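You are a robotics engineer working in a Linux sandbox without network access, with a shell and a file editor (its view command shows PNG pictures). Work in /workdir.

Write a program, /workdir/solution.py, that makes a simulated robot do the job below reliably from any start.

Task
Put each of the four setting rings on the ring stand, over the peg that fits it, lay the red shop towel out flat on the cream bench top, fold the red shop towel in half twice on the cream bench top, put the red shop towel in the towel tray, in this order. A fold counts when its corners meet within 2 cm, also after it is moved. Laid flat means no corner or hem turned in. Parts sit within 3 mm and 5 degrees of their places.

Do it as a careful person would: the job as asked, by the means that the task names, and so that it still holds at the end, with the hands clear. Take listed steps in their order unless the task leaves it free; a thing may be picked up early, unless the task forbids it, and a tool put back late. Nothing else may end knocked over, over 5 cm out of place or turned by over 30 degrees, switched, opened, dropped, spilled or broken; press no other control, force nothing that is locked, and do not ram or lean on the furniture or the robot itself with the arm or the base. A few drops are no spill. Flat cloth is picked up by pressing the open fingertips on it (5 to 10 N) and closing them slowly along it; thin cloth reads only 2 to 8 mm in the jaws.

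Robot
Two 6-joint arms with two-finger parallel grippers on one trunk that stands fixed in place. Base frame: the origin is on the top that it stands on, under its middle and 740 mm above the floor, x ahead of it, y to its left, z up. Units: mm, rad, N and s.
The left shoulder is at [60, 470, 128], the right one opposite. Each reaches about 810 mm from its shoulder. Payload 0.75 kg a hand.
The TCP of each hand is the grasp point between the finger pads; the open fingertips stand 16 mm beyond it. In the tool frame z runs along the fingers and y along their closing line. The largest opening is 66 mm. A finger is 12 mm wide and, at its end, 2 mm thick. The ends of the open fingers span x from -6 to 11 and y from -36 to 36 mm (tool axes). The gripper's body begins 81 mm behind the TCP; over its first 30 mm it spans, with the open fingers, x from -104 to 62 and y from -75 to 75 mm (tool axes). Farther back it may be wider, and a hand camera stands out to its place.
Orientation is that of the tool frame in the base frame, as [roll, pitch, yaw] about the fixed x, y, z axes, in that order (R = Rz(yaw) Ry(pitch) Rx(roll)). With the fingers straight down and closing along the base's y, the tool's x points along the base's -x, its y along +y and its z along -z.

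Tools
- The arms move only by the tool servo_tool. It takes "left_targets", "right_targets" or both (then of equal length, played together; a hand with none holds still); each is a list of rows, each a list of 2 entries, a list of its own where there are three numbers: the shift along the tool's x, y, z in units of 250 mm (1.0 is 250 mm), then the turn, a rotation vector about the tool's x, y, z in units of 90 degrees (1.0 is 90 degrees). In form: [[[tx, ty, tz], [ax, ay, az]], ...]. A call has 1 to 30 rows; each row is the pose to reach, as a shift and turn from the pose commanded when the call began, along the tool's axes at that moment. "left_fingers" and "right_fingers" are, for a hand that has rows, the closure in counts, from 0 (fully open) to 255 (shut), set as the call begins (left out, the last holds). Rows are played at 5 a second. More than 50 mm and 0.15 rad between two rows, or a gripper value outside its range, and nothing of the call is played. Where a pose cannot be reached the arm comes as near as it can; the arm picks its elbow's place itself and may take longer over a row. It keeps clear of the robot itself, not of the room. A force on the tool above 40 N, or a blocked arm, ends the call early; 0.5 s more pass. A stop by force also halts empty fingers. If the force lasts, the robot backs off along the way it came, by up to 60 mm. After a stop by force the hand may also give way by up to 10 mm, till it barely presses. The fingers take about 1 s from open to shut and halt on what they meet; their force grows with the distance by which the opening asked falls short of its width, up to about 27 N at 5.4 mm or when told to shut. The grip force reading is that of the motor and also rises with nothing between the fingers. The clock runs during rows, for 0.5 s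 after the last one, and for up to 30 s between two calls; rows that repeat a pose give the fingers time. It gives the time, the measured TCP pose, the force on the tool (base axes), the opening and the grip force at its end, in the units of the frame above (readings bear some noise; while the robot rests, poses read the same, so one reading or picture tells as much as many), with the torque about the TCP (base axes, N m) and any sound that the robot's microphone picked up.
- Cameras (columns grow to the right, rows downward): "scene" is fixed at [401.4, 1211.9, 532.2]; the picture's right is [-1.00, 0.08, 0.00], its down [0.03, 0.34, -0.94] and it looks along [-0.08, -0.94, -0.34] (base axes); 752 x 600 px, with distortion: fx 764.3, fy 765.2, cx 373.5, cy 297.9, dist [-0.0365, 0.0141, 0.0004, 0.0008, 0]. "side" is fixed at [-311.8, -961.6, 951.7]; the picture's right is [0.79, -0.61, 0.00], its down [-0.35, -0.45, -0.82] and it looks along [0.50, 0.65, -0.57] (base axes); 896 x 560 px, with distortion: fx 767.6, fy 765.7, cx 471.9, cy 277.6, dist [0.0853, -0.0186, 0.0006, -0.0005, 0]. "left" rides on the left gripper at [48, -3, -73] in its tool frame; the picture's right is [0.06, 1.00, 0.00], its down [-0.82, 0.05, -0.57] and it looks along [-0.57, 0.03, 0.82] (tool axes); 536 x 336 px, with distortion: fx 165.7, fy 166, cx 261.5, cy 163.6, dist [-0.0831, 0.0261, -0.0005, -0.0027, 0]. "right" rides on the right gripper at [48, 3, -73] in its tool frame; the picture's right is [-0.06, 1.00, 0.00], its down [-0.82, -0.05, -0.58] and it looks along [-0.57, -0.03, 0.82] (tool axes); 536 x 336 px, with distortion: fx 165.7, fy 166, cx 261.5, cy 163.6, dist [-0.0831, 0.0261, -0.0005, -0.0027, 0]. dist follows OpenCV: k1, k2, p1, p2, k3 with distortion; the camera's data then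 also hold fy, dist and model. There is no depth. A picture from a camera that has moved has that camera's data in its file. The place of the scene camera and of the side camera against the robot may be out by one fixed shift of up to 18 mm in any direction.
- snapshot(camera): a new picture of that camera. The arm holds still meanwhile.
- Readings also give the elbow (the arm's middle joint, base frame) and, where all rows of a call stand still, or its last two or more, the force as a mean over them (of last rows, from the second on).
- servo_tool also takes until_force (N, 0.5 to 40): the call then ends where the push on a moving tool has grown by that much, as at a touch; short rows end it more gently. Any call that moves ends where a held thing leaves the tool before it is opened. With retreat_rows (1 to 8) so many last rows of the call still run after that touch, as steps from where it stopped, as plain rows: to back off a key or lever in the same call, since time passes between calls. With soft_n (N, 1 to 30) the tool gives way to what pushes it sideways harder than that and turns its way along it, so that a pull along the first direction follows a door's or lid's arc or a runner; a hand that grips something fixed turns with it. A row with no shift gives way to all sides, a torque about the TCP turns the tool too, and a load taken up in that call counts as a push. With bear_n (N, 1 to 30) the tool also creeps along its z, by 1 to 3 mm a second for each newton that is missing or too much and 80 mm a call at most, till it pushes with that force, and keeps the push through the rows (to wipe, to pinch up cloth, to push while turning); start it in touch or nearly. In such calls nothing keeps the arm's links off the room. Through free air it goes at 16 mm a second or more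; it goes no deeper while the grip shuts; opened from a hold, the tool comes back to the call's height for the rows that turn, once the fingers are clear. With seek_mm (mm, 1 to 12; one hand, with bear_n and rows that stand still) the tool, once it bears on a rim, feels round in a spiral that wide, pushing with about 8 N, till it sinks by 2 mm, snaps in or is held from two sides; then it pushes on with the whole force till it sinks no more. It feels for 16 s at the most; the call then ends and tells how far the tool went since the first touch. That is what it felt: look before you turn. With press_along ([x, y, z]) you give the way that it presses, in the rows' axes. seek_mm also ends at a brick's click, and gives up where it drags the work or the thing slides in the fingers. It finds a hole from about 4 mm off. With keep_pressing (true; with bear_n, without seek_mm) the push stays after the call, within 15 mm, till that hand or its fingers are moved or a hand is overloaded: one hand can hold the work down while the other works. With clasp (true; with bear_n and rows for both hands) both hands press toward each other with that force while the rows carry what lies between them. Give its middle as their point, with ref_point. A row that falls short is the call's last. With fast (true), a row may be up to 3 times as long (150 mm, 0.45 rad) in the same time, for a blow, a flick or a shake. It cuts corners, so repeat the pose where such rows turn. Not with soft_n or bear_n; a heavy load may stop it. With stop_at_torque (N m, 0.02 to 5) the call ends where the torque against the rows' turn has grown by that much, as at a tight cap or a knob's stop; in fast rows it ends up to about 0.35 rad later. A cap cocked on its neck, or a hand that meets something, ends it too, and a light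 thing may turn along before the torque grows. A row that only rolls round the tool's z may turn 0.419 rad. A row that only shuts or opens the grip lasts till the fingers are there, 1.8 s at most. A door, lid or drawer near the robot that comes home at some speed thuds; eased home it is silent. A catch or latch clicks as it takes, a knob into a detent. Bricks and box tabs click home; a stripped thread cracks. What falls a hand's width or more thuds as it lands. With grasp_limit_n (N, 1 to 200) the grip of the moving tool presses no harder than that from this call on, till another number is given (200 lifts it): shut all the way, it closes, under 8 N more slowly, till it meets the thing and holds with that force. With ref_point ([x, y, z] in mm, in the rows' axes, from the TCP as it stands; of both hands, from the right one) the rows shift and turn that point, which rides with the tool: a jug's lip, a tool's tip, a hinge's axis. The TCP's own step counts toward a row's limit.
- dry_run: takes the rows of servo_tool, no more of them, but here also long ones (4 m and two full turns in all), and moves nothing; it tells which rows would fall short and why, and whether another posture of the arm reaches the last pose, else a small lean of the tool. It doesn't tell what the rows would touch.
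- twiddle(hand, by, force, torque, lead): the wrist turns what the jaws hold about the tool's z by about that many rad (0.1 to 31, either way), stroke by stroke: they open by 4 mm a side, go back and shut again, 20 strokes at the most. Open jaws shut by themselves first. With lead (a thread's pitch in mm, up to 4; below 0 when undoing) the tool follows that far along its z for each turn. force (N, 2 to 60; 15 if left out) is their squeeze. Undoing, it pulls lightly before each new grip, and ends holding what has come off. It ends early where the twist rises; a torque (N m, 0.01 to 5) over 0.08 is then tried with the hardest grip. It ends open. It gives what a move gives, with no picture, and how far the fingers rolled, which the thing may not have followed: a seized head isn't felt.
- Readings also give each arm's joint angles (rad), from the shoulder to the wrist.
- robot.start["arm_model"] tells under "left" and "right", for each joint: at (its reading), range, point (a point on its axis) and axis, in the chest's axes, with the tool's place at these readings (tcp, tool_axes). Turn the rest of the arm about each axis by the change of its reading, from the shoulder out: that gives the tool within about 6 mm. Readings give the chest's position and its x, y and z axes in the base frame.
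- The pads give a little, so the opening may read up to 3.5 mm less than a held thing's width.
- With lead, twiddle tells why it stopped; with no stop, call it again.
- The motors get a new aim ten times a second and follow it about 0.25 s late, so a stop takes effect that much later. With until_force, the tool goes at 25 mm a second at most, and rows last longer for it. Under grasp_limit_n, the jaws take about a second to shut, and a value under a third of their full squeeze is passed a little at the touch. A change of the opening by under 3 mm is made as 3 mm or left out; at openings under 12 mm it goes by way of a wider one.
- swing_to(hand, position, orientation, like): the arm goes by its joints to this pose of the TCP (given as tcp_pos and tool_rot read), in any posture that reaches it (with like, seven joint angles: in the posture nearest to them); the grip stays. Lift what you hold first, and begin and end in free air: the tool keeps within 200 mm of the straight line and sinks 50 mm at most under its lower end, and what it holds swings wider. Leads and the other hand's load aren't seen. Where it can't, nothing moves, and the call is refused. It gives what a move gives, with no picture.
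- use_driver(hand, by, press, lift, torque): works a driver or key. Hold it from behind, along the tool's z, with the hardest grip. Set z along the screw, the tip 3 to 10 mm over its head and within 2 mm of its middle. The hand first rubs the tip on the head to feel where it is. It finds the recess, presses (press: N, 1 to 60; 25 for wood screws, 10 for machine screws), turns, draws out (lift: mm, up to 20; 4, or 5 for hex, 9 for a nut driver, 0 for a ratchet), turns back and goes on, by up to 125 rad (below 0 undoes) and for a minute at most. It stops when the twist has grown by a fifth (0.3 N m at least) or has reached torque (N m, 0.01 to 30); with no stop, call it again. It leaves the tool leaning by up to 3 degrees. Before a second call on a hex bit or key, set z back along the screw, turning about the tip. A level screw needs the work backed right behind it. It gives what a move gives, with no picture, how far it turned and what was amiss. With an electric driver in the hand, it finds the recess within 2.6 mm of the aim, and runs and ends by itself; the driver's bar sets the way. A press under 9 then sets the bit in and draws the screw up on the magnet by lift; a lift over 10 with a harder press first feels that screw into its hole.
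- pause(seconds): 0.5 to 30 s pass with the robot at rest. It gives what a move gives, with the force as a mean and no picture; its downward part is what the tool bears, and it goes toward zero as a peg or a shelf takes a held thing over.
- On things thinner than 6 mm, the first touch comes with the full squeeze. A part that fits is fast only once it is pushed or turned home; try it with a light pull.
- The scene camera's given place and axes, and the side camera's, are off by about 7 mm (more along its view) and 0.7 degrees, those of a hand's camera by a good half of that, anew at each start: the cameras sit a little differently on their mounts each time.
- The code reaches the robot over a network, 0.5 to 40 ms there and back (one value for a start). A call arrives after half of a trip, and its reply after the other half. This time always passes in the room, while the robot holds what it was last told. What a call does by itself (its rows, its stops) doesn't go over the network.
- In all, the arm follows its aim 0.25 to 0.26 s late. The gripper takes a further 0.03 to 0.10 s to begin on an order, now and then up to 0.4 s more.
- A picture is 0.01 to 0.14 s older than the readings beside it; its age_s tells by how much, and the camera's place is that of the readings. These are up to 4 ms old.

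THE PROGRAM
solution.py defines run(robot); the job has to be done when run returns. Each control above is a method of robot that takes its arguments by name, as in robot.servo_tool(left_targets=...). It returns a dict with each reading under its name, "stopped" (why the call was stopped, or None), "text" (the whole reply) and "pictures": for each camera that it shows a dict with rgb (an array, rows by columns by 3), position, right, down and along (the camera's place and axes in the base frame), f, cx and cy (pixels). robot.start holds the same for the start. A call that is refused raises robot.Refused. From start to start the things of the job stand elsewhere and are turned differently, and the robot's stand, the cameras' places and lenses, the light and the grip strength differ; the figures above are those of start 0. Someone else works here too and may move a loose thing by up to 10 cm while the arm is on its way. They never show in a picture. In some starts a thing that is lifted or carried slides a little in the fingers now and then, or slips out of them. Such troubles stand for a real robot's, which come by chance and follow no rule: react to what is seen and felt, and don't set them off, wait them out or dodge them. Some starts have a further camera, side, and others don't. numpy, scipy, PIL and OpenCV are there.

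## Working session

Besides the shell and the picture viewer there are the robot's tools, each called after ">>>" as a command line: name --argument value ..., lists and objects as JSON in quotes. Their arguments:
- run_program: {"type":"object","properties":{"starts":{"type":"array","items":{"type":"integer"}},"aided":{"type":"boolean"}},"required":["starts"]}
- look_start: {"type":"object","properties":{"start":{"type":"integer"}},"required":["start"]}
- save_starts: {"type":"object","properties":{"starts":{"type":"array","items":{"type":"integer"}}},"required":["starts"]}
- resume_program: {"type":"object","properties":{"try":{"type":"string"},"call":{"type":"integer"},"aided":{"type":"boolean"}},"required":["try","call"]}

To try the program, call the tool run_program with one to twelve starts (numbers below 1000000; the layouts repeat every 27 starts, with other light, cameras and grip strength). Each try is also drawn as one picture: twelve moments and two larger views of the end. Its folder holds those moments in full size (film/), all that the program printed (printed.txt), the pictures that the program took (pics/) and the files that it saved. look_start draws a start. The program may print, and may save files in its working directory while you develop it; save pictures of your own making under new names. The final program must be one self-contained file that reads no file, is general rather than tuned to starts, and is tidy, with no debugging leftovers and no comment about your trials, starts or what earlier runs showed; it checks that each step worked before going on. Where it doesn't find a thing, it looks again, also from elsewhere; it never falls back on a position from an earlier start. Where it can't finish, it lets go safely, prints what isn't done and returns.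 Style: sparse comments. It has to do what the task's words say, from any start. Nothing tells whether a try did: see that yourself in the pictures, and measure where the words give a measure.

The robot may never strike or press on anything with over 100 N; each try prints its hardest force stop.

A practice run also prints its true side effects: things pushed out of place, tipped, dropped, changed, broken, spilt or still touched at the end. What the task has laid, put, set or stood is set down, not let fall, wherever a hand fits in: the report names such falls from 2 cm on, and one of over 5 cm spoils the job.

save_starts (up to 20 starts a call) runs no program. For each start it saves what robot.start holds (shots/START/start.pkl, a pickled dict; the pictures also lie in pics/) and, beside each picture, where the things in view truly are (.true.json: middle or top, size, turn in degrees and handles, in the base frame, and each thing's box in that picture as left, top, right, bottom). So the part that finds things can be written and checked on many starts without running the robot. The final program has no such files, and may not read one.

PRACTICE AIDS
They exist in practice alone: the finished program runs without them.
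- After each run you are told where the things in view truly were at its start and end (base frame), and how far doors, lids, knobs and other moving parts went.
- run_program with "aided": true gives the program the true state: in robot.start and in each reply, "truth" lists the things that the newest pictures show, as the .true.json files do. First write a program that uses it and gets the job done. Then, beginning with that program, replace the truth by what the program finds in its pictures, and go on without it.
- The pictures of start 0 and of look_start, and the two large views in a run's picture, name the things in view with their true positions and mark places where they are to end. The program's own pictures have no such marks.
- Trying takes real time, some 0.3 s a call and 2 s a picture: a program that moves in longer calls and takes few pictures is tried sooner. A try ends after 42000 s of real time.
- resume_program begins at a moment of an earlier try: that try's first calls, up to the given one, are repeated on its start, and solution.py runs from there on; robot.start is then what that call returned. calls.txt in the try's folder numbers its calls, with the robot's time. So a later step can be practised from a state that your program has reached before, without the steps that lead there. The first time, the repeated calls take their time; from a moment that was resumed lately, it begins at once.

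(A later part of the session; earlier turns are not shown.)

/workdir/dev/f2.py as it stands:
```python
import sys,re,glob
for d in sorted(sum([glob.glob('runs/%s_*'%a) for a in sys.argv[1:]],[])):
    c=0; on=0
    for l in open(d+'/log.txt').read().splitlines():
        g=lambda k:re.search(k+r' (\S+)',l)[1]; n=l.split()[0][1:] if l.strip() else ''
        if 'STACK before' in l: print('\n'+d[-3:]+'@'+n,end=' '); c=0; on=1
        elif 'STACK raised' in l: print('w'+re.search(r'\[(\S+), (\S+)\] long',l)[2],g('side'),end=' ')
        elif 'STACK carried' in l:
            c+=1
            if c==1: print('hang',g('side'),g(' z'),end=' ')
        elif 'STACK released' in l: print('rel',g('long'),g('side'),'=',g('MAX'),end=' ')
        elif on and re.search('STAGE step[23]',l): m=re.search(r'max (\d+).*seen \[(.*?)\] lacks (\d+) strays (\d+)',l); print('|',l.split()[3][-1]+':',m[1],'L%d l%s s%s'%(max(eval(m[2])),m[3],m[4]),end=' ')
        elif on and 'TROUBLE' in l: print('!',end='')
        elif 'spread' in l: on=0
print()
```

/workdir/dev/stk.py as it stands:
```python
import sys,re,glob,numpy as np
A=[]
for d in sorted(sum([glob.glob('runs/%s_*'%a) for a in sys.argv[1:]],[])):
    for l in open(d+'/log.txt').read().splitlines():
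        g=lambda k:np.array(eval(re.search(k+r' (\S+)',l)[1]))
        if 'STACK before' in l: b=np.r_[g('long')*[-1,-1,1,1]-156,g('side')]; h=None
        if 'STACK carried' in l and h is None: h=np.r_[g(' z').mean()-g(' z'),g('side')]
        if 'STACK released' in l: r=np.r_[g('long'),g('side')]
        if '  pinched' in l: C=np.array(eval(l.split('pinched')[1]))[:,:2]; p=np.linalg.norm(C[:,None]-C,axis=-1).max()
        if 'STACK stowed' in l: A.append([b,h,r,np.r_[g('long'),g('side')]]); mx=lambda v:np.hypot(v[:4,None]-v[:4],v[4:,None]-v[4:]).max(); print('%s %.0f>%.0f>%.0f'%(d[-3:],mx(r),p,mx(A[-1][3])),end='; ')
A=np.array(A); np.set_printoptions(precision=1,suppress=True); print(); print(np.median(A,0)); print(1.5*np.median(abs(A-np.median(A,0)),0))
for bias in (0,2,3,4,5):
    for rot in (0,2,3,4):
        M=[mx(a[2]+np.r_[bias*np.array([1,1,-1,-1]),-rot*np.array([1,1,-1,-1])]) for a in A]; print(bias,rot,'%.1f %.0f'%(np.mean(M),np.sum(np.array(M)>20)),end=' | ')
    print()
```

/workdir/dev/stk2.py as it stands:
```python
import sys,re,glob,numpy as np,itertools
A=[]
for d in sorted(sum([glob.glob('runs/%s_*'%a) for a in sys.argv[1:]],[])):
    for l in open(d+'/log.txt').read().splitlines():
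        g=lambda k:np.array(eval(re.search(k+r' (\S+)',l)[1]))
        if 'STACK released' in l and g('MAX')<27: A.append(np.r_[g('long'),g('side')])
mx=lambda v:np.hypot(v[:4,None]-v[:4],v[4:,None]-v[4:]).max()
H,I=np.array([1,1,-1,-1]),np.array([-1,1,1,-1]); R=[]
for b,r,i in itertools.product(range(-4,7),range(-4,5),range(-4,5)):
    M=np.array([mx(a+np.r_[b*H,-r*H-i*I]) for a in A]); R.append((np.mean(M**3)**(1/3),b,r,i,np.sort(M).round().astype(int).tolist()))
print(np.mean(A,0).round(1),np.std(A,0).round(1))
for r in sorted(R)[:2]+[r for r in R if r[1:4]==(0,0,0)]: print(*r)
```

>>> run_program --starts '[307,310,318,334,337,345,361,364,372,388,391,399]' --aided true

```text
start 307: the program ran to its end; ended at 421 s after 269 calls; force stops 0; side effects: none; picture: runs/145_start307/film.png
truly, at the start (base frame, mm): ring stand middle [523.0, 306.0, 21.0], turned 7.0 degrees; tiny setting ring middle [628.0, -235.0, 8.0], turned -108.0 degrees; small setting ring middle [564.0, -315.0, 8.0], turned 28.0 degrees; middle setting ring middle [498.0, -215.0, 8.0], turned 88.0 degrees; large setting ring middle [581.0, -113.0, 8.0], turned 62.0 degrees; red shop towel middle [303.0, 429.0, 20.0], its own corners [[286.0, 424.0, 1.0], [237.0, 378.0, 16.0], [253.0, 390.0, 19.0], [338.0, 532.0, 1.0]], 22% lying open; cream bench top top [335.0, 30.0, 0.0], turned -90.0 degrees; towel tray top [320.0, -320.0, 4.0], turned -90.0 degrees; towel tray middle [320.0, -320.0, 15.0], turned -90.0 degrees
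truly, at the end (base frame, mm): ring stand middle [523.0, 306.0, 21.0], turned 7.0 degrees; tiny setting ring middle [628.0, -235.0, 8.0], turned -108.0 degrees; small setting ring middle [564.0, -315.0, 8.0], turned 28.0 degrees; middle setting ring middle [498.0, -215.0, 8.0], turned 88.0 degrees; large setting ring middle [594.0, -115.0, 8.0], turned 65.0 degrees; red shop towel middle [260.0, 44.0, 3.0], its own corners [[110.0, -116.0, 1.0], [399.0, -87.0, 32.0], [324.0, 193.0, 1.0], [134.0, 173.0, 4.0]], 84% lying open; cream bench top top [335.0, 30.0, 0.0], turned -90.0 degrees; towel tray top [320.0, -320.0, 4.0], turned -90.0 degrees; towel tray middle [320.0, -320.0, 15.0], turned -90.0 degrees

start 310: the program ran to its end; ended at 524 s after 348 calls; force stops 0; side effects: none; picture: runs/145_start310/film.png
truly, at the start (base frame, mm): ring stand middle [579.0, 304.0, 21.0], turned -146.0 degrees; tiny setting ring middle [404.0, -546.0, 8.0], turned -106.0 degrees; small setting ring middle [540.0, -369.0, 8.0], turned -37.0 degrees; middle setting ring middle [526.0, -223.0, 8.0], turned -151.0 degrees; large setting ring middle [652.0, -296.0, 8.0], turned -109.0 degrees; red shop towel middle [265.0, 337.0, 17.0], its own corners [[238.0, 333.0, 1.0], [201.0, 272.0, 7.0], [188.0, 291.0, 29.0], [381.0, 425.0, 1.0]], 24% lying open; cream bench top top [335.0, 30.0, 0.0], turned -90.0 degrees; towel tray top [320.0, -320.0, 4.0], turned -90.0 degrees; towel tray middle [320.0, -320.0, 15.0], turned -90.0 degrees
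truly, at the end (base frame, mm): ring stand middle [579.0, 304.0, 21.0], turned -146.0 degrees; tiny setting ring middle [404.0, -546.0, 8.0], turned -106.0 degrees; small setting ring middle [540.0, -369.0, 8.0], turned -37.0 degrees; middle setting ring middle [526.0, -223.0, 8.0], turned -151.0 degrees; large setting ring middle [652.0, -296.0, 8.0], turned -109.0 degrees; red shop towel middle [465.0, 99.0, 10.0], its own corners [[410.0, 25.0, 3.0], [423.0, 29.0, 1.0], [434.0, 6.0, 9.0], [436.0, 12.0, 1.0]], 23% lying open; cream bench top top [335.0, 30.0, 0.0], turned -90.0 degrees; towel tray top [320.0, -320.0, 4.0], turned -90.0 degrees; towel tray middle [320.0, -320.0, 15.0], turned -90.0 degrees

start 318: the program ran to its end; ended at 415 s after 273 calls; force stops 0; side effects: none; picture: runs/145_start318/film.png
truly, at the start (base frame, mm): ring stand middle [521.0, 284.0, 21.0], turned -60.0 degrees; tiny setting ring middle [607.0, 20.0, 8.0], turned -121.0 degrees; small setting ring middle [561.0, -173.0, 8.0], turned 176.0 degrees; middle setting ring middle [539.0, -287.0, 8.0], turned 64.0 degrees; large setting ring middle [554.0, -81.0, 8.0], turned -105.0 degrees; red shop towel middle [285.0, 348.0, 17.0], its own corners [[265.0, 345.0, 1.0], [212.0, 300.0, 18.0], [229.0, 296.0, 18.0], [356.0, 419.0, 1.0]], 26% lying open; cream bench top top [335.0, 30.0, 0.0], turned -90.0 degrees; towel tray top [320.0, -320.0, 4.0], turned -90.0 degrees; towel tray middle [320.0, -320.0, 15.0], turned -90.0 degrees
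truly, at the end (base frame, mm): ring stand middle [521.0, 284.0, 21.0], turned -60.0 degrees; tiny setting ring middle [607.0, 20.0, 8.0], turned -121.0 degrees; small setting ring middle [561.0, -173.0, 8.0], turned 176.0 degrees; middle setting ring middle [539.0, -287.0, 8.0], turned 64.0 degrees; large setting ring middle [554.0, -81.0, 8.0], turned -105.0 degrees; red shop towel middle [232.0, 44.0, 4.0], its own corners [[203.0, -116.0, 3.0], [384.0, -82.0, 12.0], [349.0, 223.0, 6.0], [165.0, 156.0, 2.0]], 76% lying open; cream bench top top [335.0, 30.0, 0.0], turned -90.0 degrees; towel tray top [320.0, -320.0, 4.0], turned -90.0 degrees; towel tray middle [320.0, -320.0, 15.0], turned -90.0 degrees

start 334: the program ran to its end; ended at 519 s after 326 calls; force stops 0; side effects: none; picture: runs/145_start334/film.png
truly, at the start (base frame, mm): ring stand middle [523.0, 306.0, 21.0], turned 7.0 degrees; tiny setting ring middle [628.0, -235.0, 8.0], turned -108.0 degrees; small setting ring middle [564.0, -315.0, 8.0], turned 28.0 degrees; middle setting ring middle [498.0, -215.0, 8.0], turned 88.0 degrees; large setting ring middle [581.0, -113.0, 8.0], turned 62.0 degrees; red shop towel middle [303.0, 429.0, 20.0], its own corners [[286.0, 424.0, 1.0], [237.0, 378.0, 16.0], [253.0, 390.0, 19.0], [338.0, 532.0, 1.0]], 22% lying open; cream bench top top [335.0, 30.0, 0.0], turned -90.0 degrees; towel tray top [320.0, -320.0, 4.0], turned -90.0 degrees; towel tray middle [320.0, -320.0, 15.0], turned -90.0 degrees
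truly, at the end (base frame, mm): ring stand middle [523.0, 306.0, 21.0], turned 7.0 degrees; tiny setting ring middle [628.0, -235.0, 8.0], turned -108.0 degrees; small setting ring middle [564.0, -315.0, 8.0], turned 28.0 degrees; middle setting ring middle [498.0, -215.0, 8.0], turned 88.0 degrees; large setting ring middle [586.0, -123.0, 8.0], turned 64.0 degrees; red shop towel middle [402.0, 69.0, 5.0], its own corners [[198.0, 33.0, 1.0], [369.0, 232.0, 5.0], [443.0, 78.0, 1.0], [461.0, -132.0, 3.0]], 75% lying open; cream bench top top [335.0, 30.0, 0.0], turned -90.0 degrees; towel tray top [320.0, -320.0, 4.0], turned -90.0 degrees; towel tray middle [320.0, -320.0, 15.0], turned -90.0 degrees

start 337: the program ran to its end; ended at 382 s after 251 calls; force stops 0; side effects: none; picture: runs/145_start337/film.png
truly, at the start (base frame, mm): ring stand middle [579.0, 304.0, 21.0], turned -146.0 degrees; tiny setting ring middle [404.0, -546.0, 8.0], turned -106.0 degrees; small setting ring middle [541.0, -369.0, 8.0], turned -37.0 degrees; middle setting ring middle [526.0, -222.0, 8.0], turned -151.0 degrees; large setting ring middle [652.0, -296.0, 8.0], turned -109.0 degrees; red shop towel middle [265.0, 337.0, 17.0], its own corners [[238.0, 334.0, 1.0], [200.0, 272.0, 7.0], [187.0, 291.0, 29.0], [381.0, 425.0, 1.0]], 24% lying open; cream bench top top [335.0, 30.0, 0.0], turned -90.0 degrees; towel tray top [320.0, -320.0, 4.0], turned -90.0 degrees; towel tray middle [320.0, -320.0, 15.0], turned -90.0 degrees
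truly, at the end (base frame, mm): ring stand middle [577.0, 310.0, 21.0], turned -149.0 degrees; tiny setting ring middle [404.0, -546.0, 8.0], turned -106.0 degrees; small setting ring middle [541.0, -369.0, 8.0], turned -37.0 degrees; middle setting ring middle [526.0, -222.0, 8.0], turned -151.0 degrees; large setting ring middle [652.0, -296.0, 8.0], turned -109.0 degrees; red shop towel middle [255.0, 31.0, 1.0], its own corners [[414.0, 182.0, 8.0], [407.0, -130.0, 1.0], [104.0, -120.0, 1.0], [103.0, 193.0, 3.0]], 100% lying open; cream bench top top [335.0, 30.0, 0.0], turned -90.0 degrees; towel tray top [320.0, -320.0, 4.0], turned -90.0 degrees; towel tray middle [320.0, -320.0, 15.0], turned -90.0 degrees

start 345: the program ran to its end; ended at 417 s after 249 calls; force stops 0; side effects: none; picture: runs/145_start345/film.png
truly, at the start (base frame, mm): ring stand middle [521.0, 284.0, 21.0], turned -60.0 degrees; tiny setting ring middle [607.0, 20.0, 8.0], turned -121.0 degrees; small setting ring middle [561.0, -173.0, 8.0], turned 176.0 degrees; middle setting ring middle [539.0, -287.0, 8.0], turned 64.0 degrees; large setting ring middle [554.0, -81.0, 8.0], turned -105.0 degrees; red shop towel middle [285.0, 348.0, 17.0], its own corners [[265.0, 345.0, 1.0], [212.0, 300.0, 18.0], [229.0, 296.0, 18.0], [356.0, 419.0, 1.0]], 26% lying open; cream bench top top [335.0, 30.0, 0.0], turned -90.0 degrees; towel tray top [320.0, -320.0, 4.0], turned -90.0 degrees; towel tray middle [320.0, -320.0, 15.0], turned -90.0 degrees
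truly, at the end (base frame, mm): ring stand middle [521.0, 284.0, 21.0], turned -60.0 degrees; tiny setting ring middle [607.0, 20.0, 8.0], turned -121.0 degrees; small setting ring middle [561.0, -173.0, 8.0], turned 176.0 degrees; middle setting ring middle [539.0, -287.0, 8.0], turned 64.0 degrees; large setting ring middle [554.0, -81.0, 8.0], turned -105.0 degrees; red shop towel middle [432.0, 28.0, 7.0], its own corners [[477.0, -162.0, 1.0], [316.0, 32.0, 13.0], [503.0, 225.0, 1.0], [357.0, -19.0, 1.0]], 40% lying open; cream bench top top [335.0, 30.0, 0.0], turned -90.0 degrees; towel tray top [320.0, -320.0, 4.0], turned -90.0 degrees; towel tray middle [320.0, -320.0, 15.0], turned -90.0 degrees

start 361: the program ran to its end; ended at 422 s after 285 calls; force stops 0; side effects: none; picture: runs/145_start361/film.png
truly, at the start (base frame, mm): ring stand middle [523.0, 306.0, 21.0], turned 7.0 degrees; tiny setting ring middle [628.0, -235.0, 8.0], turned -108.0 degrees; small setting ring middle [564.0, -315.0, 8.0], turned 28.0 degrees; middle setting ring middle [498.0, -215.0, 8.0], turned 88.0 degrees; large setting ring middle [581.0, -113.0, 8.0], turned 62.0 degrees; red shop towel middle [303.0, 429.0, 20.0], its own corners [[286.0, 424.0, 1.0], [237.0, 378.0, 16.0], [253.0, 390.0, 19.0], [338.0, 532.0, 1.0]], 22% lying open; cream bench top top [335.0, 30.0, 0.0], turned -90.0 degrees; towel tray top [320.0, -320.0, 4.0], turned -90.0 degrees; towel tray middle [320.0, -320.0, 15.0], turned -90.0 degrees
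truly, at the end (base frame, mm): ring stand middle [574.0, 306.0, 21.0], turned 7.0 degrees; tiny setting ring middle [628.0, -235.0, 8.0], turned -108.0 degrees; small setting ring middle [564.0, -315.0, 8.0], turned 28.0 degrees; middle setting ring middle [498.0, -215.0, 8.0], turned 88.0 degrees; large setting ring middle [581.0, -113.0, 8.0], turned 62.0 degrees; red shop towel middle [255.0, 39.0, 2.0], its own corners [[164.0, -122.0, 9.0], [402.0, -119.0, 3.0], [402.0, 198.0, 11.0], [173.0, 184.0, 3.0]], 85% lying open; cream bench top top [335.0, 30.0, 0.0], turned -90.0 degrees; towel tray top [320.0, -320.0, 4.0], turned -90.0 degrees; towel tray middle [320.0, -320.0, 15.0], turned -90.0 degrees

start 364: the program ran to its end; ended at 565 s after 374 calls; force stops 0; side effects: none; picture: runs/145_start364/film.png
truly, at the start (base frame, mm): ring stand middle [579.0, 304.0, 21.0], turned -146.0 degrees; tiny setting ring middle [404.0, -546.0, 8.0], turned -106.0 degrees; small setting ring middle [540.0, -369.0, 8.0], turned -37.0 degrees; middle setting ring middle [526.0, -223.0, 8.0], turned -151.0 degrees; large setting ring middle [652.0, -296.0, 8.0], turned -109.0 degrees; red shop towel middle [265.0, 337.0, 17.0], its own corners [[238.0, 333.0, 1.0], [201.0, 272.0, 7.0], [188.0, 291.0, 29.0], [381.0, 425.0, 1.0]], 24% lying open; cream bench top top [335.0, 30.0, 0.0], turned -90.0 degrees; towel tray top [320.0, -320.0, 4.0], turned -90.0 degrees; towel tray middle [320.0, -320.0, 15.0], turned -90.0 degrees
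truly, at the end (base frame, mm): ring stand middle [579.0, 304.0, 21.0], turned -146.0 degrees; tiny setting ring middle [404.0, -546.0, 8.0], turned -106.0 degrees; small setting ring middle [540.0, -369.0, 8.0], turned -37.0 degrees; middle setting ring middle [526.0, -223.0, 8.0], turned -151.0 degrees; large setting ring middle [652.0, -296.0, 8.0], turned -109.0 degrees; red shop towel middle [463.0, -6.0, 5.0], its own corners [[504.0, -208.0, 7.0], [328.0, -47.0, 4.0], [488.0, 214.0, 1.0], [326.0, -9.0, 1.0]], 49% lying open; cream bench top top [335.0, 30.0, 0.0], turned -90.0 degrees; towel tray top [320.0, -320.0, 4.0], turned -90.0 degrees; towel tray middle [320.0, -320.0, 15.0], turned -90.0 degrees

start 372: the program ran to its end; ended at 492 s after 321 calls; force stops 0; side effects: none; picture: runs/145_start372/film.png
truly, at the start (base frame, mm): ring stand middle [521.0, 284.0, 21.0], turned -60.0 degrees; tiny setting ring middle [607.0, 20.0, 8.0], turned -121.0 degrees; small setting ring middle [561.0, -173.0, 8.0], turned 176.0 degrees; middle setting ring middle [539.0, -287.0, 8.0], turned 64.0 degrees; large setting ring middle [554.0, -81.0, 8.0], turned -105.0 degrees; red shop towel middle [285.0, 348.0, 17.0], its own corners [[265.0, 345.0, 1.0], [212.0, 300.0, 18.0], [229.0, 296.0, 18.0], [356.0, 419.0, 1.0]], 26% lying open; cream bench top top [335.0, 30.0, 0.0], turned -90.0 degrees; towel tray top [320.0, -320.0, 4.0], turned -90.0 degrees; towel tray middle [320.0, -320.0, 15.0], turned -90.0 degrees
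truly, at the end (base frame, mm): ring stand middle [521.0, 284.0, 21.0], turned -60.0 degrees; tiny setting ring middle [607.0, 20.0, 8.0], turned -121.0 degrees; small setting ring middle [561.0, -173.0, 8.0], turned 176.0 degrees; middle setting ring middle [539.0, -287.0, 8.0], turned 64.0 degrees; large setting ring middle [554.0, -81.0, 8.0], turned -105.0 degrees; red shop towel middle [414.0, 48.0, 5.0], its own corners [[386.0, 75.0, 10.0], [325.0, 150.0, 2.0], [287.0, -72.0, 10.0], [454.0, -127.0, 11.0]], 55% lying open; cream bench top top [335.0, 30.0, 0.0], turned -90.0 degrees; towel tray top [320.0, -320.0, 4.0], turned -90.0 degrees; towel tray middle [320.0, -320.0, 15.0], turned -90.0 degrees

start 388: the program ran to its end; ended at 526 s after 366 calls; force stops 0; side effects: none; picture: runs/145_start388/film.png
truly, at the start (base frame, mm): ring stand middle [523.0, 306.0, 21.0], turned 7.0 degrees; tiny setting ring middle [628.0, -235.0, 8.0], turned -108.0 degrees; small setting ring middle [564.0, -315.0, 8.0], turned 28.0 degrees; middle setting ring middle [498.0, -215.0, 8.0], turned 88.0 degrees; large setting ring middle [581.0, -113.0, 8.0], turned 62.0 degrees; red shop towel middle [303.0, 429.0, 20.0], its own corners [[286.0, 424.0, 1.0], [237.0, 378.0, 16.0], [253.0, 390.0, 19.0], [338.0, 532.0, 1.0]], 22% lying open; cream bench top top [335.0, 30.0, 0.0], turned -90.0 degrees; towel tray top [320.0, -320.0, 4.0], turned -90.0 degrees; towel tray middle [320.0, -320.0, 15.0], turned -90.0 degrees
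truly, at the end (base frame, mm): ring stand middle [540.0, 381.0, 21.0], turned 6.0 degrees; tiny setting ring middle [628.0, -235.0, 8.0], turned -108.0 degrees; small setting ring middle [564.0, -315.0, 8.0], turned 28.0 degrees; middle setting ring middle [498.0, -215.0, 8.0], turned 88.0 degrees; large setting ring middle [581.0, -113.0, 8.0], turned 62.0 degrees; red shop towel middle [320.0, -327.0, 8.0], its own corners [[246.0, -252.0, 6.0], [245.0, -257.0, 5.0], [246.0, -251.0, 10.0], [249.0, -250.0, 7.0]], 26% lying open; cream bench top top [335.0, 30.0, 0.0], turned -90.0 degrees; towel tray top [320.0, -320.0, 4.0], turned -90.0 degrees; towel tray middle [320.0, -320.0, 15.0], turned -90.0 degrees

start 391: the program ran to its end; ended at 394 s after 265 calls; force stops 0; side effects: none; picture: runs/145_start391/film.png
truly, at the start (base frame, mm): ring stand middle [579.0, 304.0, 21.0], turned -146.0 degrees; tiny setting ring middle [404.0, -546.0, 8.0], turned -106.0 degrees; small setting ring middle [540.0, -369.0, 8.0], turned -37.0 degrees; middle setting ring middle [526.0, -223.0, 8.0], turned -151.0 degrees; large setting ring middle [652.0, -296.0, 8.0], turned -109.0 degrees; red shop towel middle [265.0, 337.0, 17.0], its own corners [[238.0, 333.0, 1.0], [201.0, 272.0, 7.0], [188.0, 291.0, 29.0], [381.0, 425.0, 1.0]], 24% lying open; cream bench top top [335.0, 30.0, 0.0], turned -90.0 degrees; towel tray top [320.0, -320.0, 4.0], turned -90.0 degrees
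truly, at the end (base frame, mm): ring stand middle [579.0, 304.0, 21.0], turned -146.0 degrees; tiny setting ring middle [404.0, -546.0, 8.0], turned -106.0 degrees; small setting ring middle [540.0, -369.0, 8.0], turned -37.0 degrees; middle setting ring middle [526.0, -223.0, 8.0], turned -151.0 degrees; large setting ring middle [652.0, -296.0, 8.0], turned -109.0 degrees; red shop towel middle [256.0, 34.0, 2.0], its own corners [[399.0, -129.0, 3.0], [408.0, 179.0, 2.0], [179.0, 189.0, 15.0], [173.0, -111.0, 3.0]], 85% lying open; cream bench top top [335.0, 30.0, 0.0], turned -90.0 degrees; towel tray top [320.0, -320.0, 4.0], turned -90.0 degrees; towel tray middle [320.0, -320.0, 15.0], turned -90.0 degrees

start 399: the program ran to its end; ended at 404 s after 242 calls; force stops 0; side effects: none; picture: runs/145_start399/film.png
truly, at the start (base frame, mm): ring stand middle [521.0, 284.0, 21.0], turned -60.0 degrees; tiny setting ring middle [607.0, 20.0, 8.0], turned -121.0 degrees; small setting ring middle [561.0, -173.0, 8.0], turned 176.0 degrees; middle setting ring middle [539.0, -287.0, 8.0], turned 64.0 degrees; large setting ring middle [554.0, -81.0, 8.0], turned -105.0 degrees; red shop towel middle [285.0, 348.0, 17.0], its own corners [[265.0, 345.0, 1.0], [212.0, 300.0, 18.0], [229.0, 296.0, 18.0], [356.0, 419.0, 1.0]], 26% lying open; cream bench top top [335.0, 30.0, 0.0], turned -90.0 degrees; towel tray top [320.0, -320.0, 4.0], turned -90.0 degrees; towel tray middle [320.0, -320.0, 15.0], turned -90.0 degrees
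truly, at the end (base frame, mm): ring stand middle [521.0, 284.0, 21.0], turned -60.0 degrees; tiny setting ring middle [607.0, 20.0, 8.0], turned -121.0 degrees; small setting ring middle [561.0, -173.0, 8.0], turned 176.0 degrees; middle setting ring middle [539.0, -287.0, 8.0], turned 64.0 degrees; large setting ring middle [554.0, -81.0, 8.0], turned -105.0 degrees; red shop towel middle [249.0, 27.0, 3.0], its own corners [[343.0, -125.0, 1.0], [111.0, -122.0, 1.0], [97.0, 185.0, 1.0], [397.0, 161.0, 19.0]], 91% lying open; cream bench top top [335.0, 30.0, 0.0], turned -90.0 degrees; towel tray top [320.0, -320.0, 4.0], turned -90.0 degrees; towel tray middle [320.0, -320.0, 15.0], turned -90.0 degrees
```

```bash
cd /workdir; python3 dev/f2.py 145; python3 dev/stk2.py 145; python3 dev/stk.py 145 | sed -n 2,5p; for d in runs/145_*; do grep -h "STAGE step1" $d/log.txt | sed "s/.*near/${d: -3}/; s/max [0-9]* open [0-9.]*//; s/| \[\[.*//; s/ area.*//" | uniq -w10; done | sort -t'[' -k2 -n | cut -c1-100; grep -h -A8 CRASH runs/145_*/log.txt | head -20
```

```text
310@288 w3.5 [-17,-14,15,15] hang [-17,-12,16,13] [32,25,29,36] rel [-4,3,3,-2] [-17,-13,17,13] = 34 | 2: 35 L182 l28 s27 
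334@262 w2.2 [-16,-5,14,7] hang [-55,50,36,-31] [35,2,1,40] rel [-18,10,23,-14] [-45,36,31,-23] = 86 | 2: 87 L211 l48 s308 
364@304 w3.1 [-17,-15,16,15] hang [-13,-17,17,12] [26,19,26,36] rel [-7,1,5,1] [-17,-16,19,14] = 38 | 2: 38 L183 l29 s32 
372@247 w6.0 [-14,-10,14,10] hang [-16,-18,23,12] [33,29,26,32] rel [-5,2,3,0] [-15,-13,19,10] = 35 | 2: 36 L177 l25 s32 
388@258 w3.9 [-5,-2,4,3] hang [-2,1,4,-2] [32,27,29,36] rel [-8,2,6,1] [-2,1,4,-2] = 15 | 2: 15 L162 l9 s5 | 3: 8 L164 l5 s3 
[-8.  2.  6.  1. -2.  1.  4. -2.] [0. 0. 0. 0. 0. 0. 0. 0.]
10.049875621120888 2 -2 1 [10]
10.049875621120888 2 -1 2 [10]
15.231546211727816 0 0 0 [15]
[[ 2.  1.  1.  1. -2.  1.  1. -1.]
 [-1.  4.  2. -5. -2.  1.  4. -2.]
 [-8.  2.  6.  1. -2.  1.  4. -2.]
 [-5.  0.  3.  1. -1. -1.  2. -1.]]
364 [4, 4, 9, 9]  | seen [160, 312, 156, 315] lacks 4 strays 1
388 [4, 4, 3, 3]  | seen [157, 314, 160, 312] lacks 7 strays 4
334 [5, 5, 1, 1]  | seen [156, 313, 153, 314] lacks 7 strays 4
310 [6, 6, 9, 9]  | seen [159, 315, 159, 314] lacks 7 strays 2
372 [6, 5, 5, 6]  | seen [159, 313, 157, 313] lacks 4 strays 2
```

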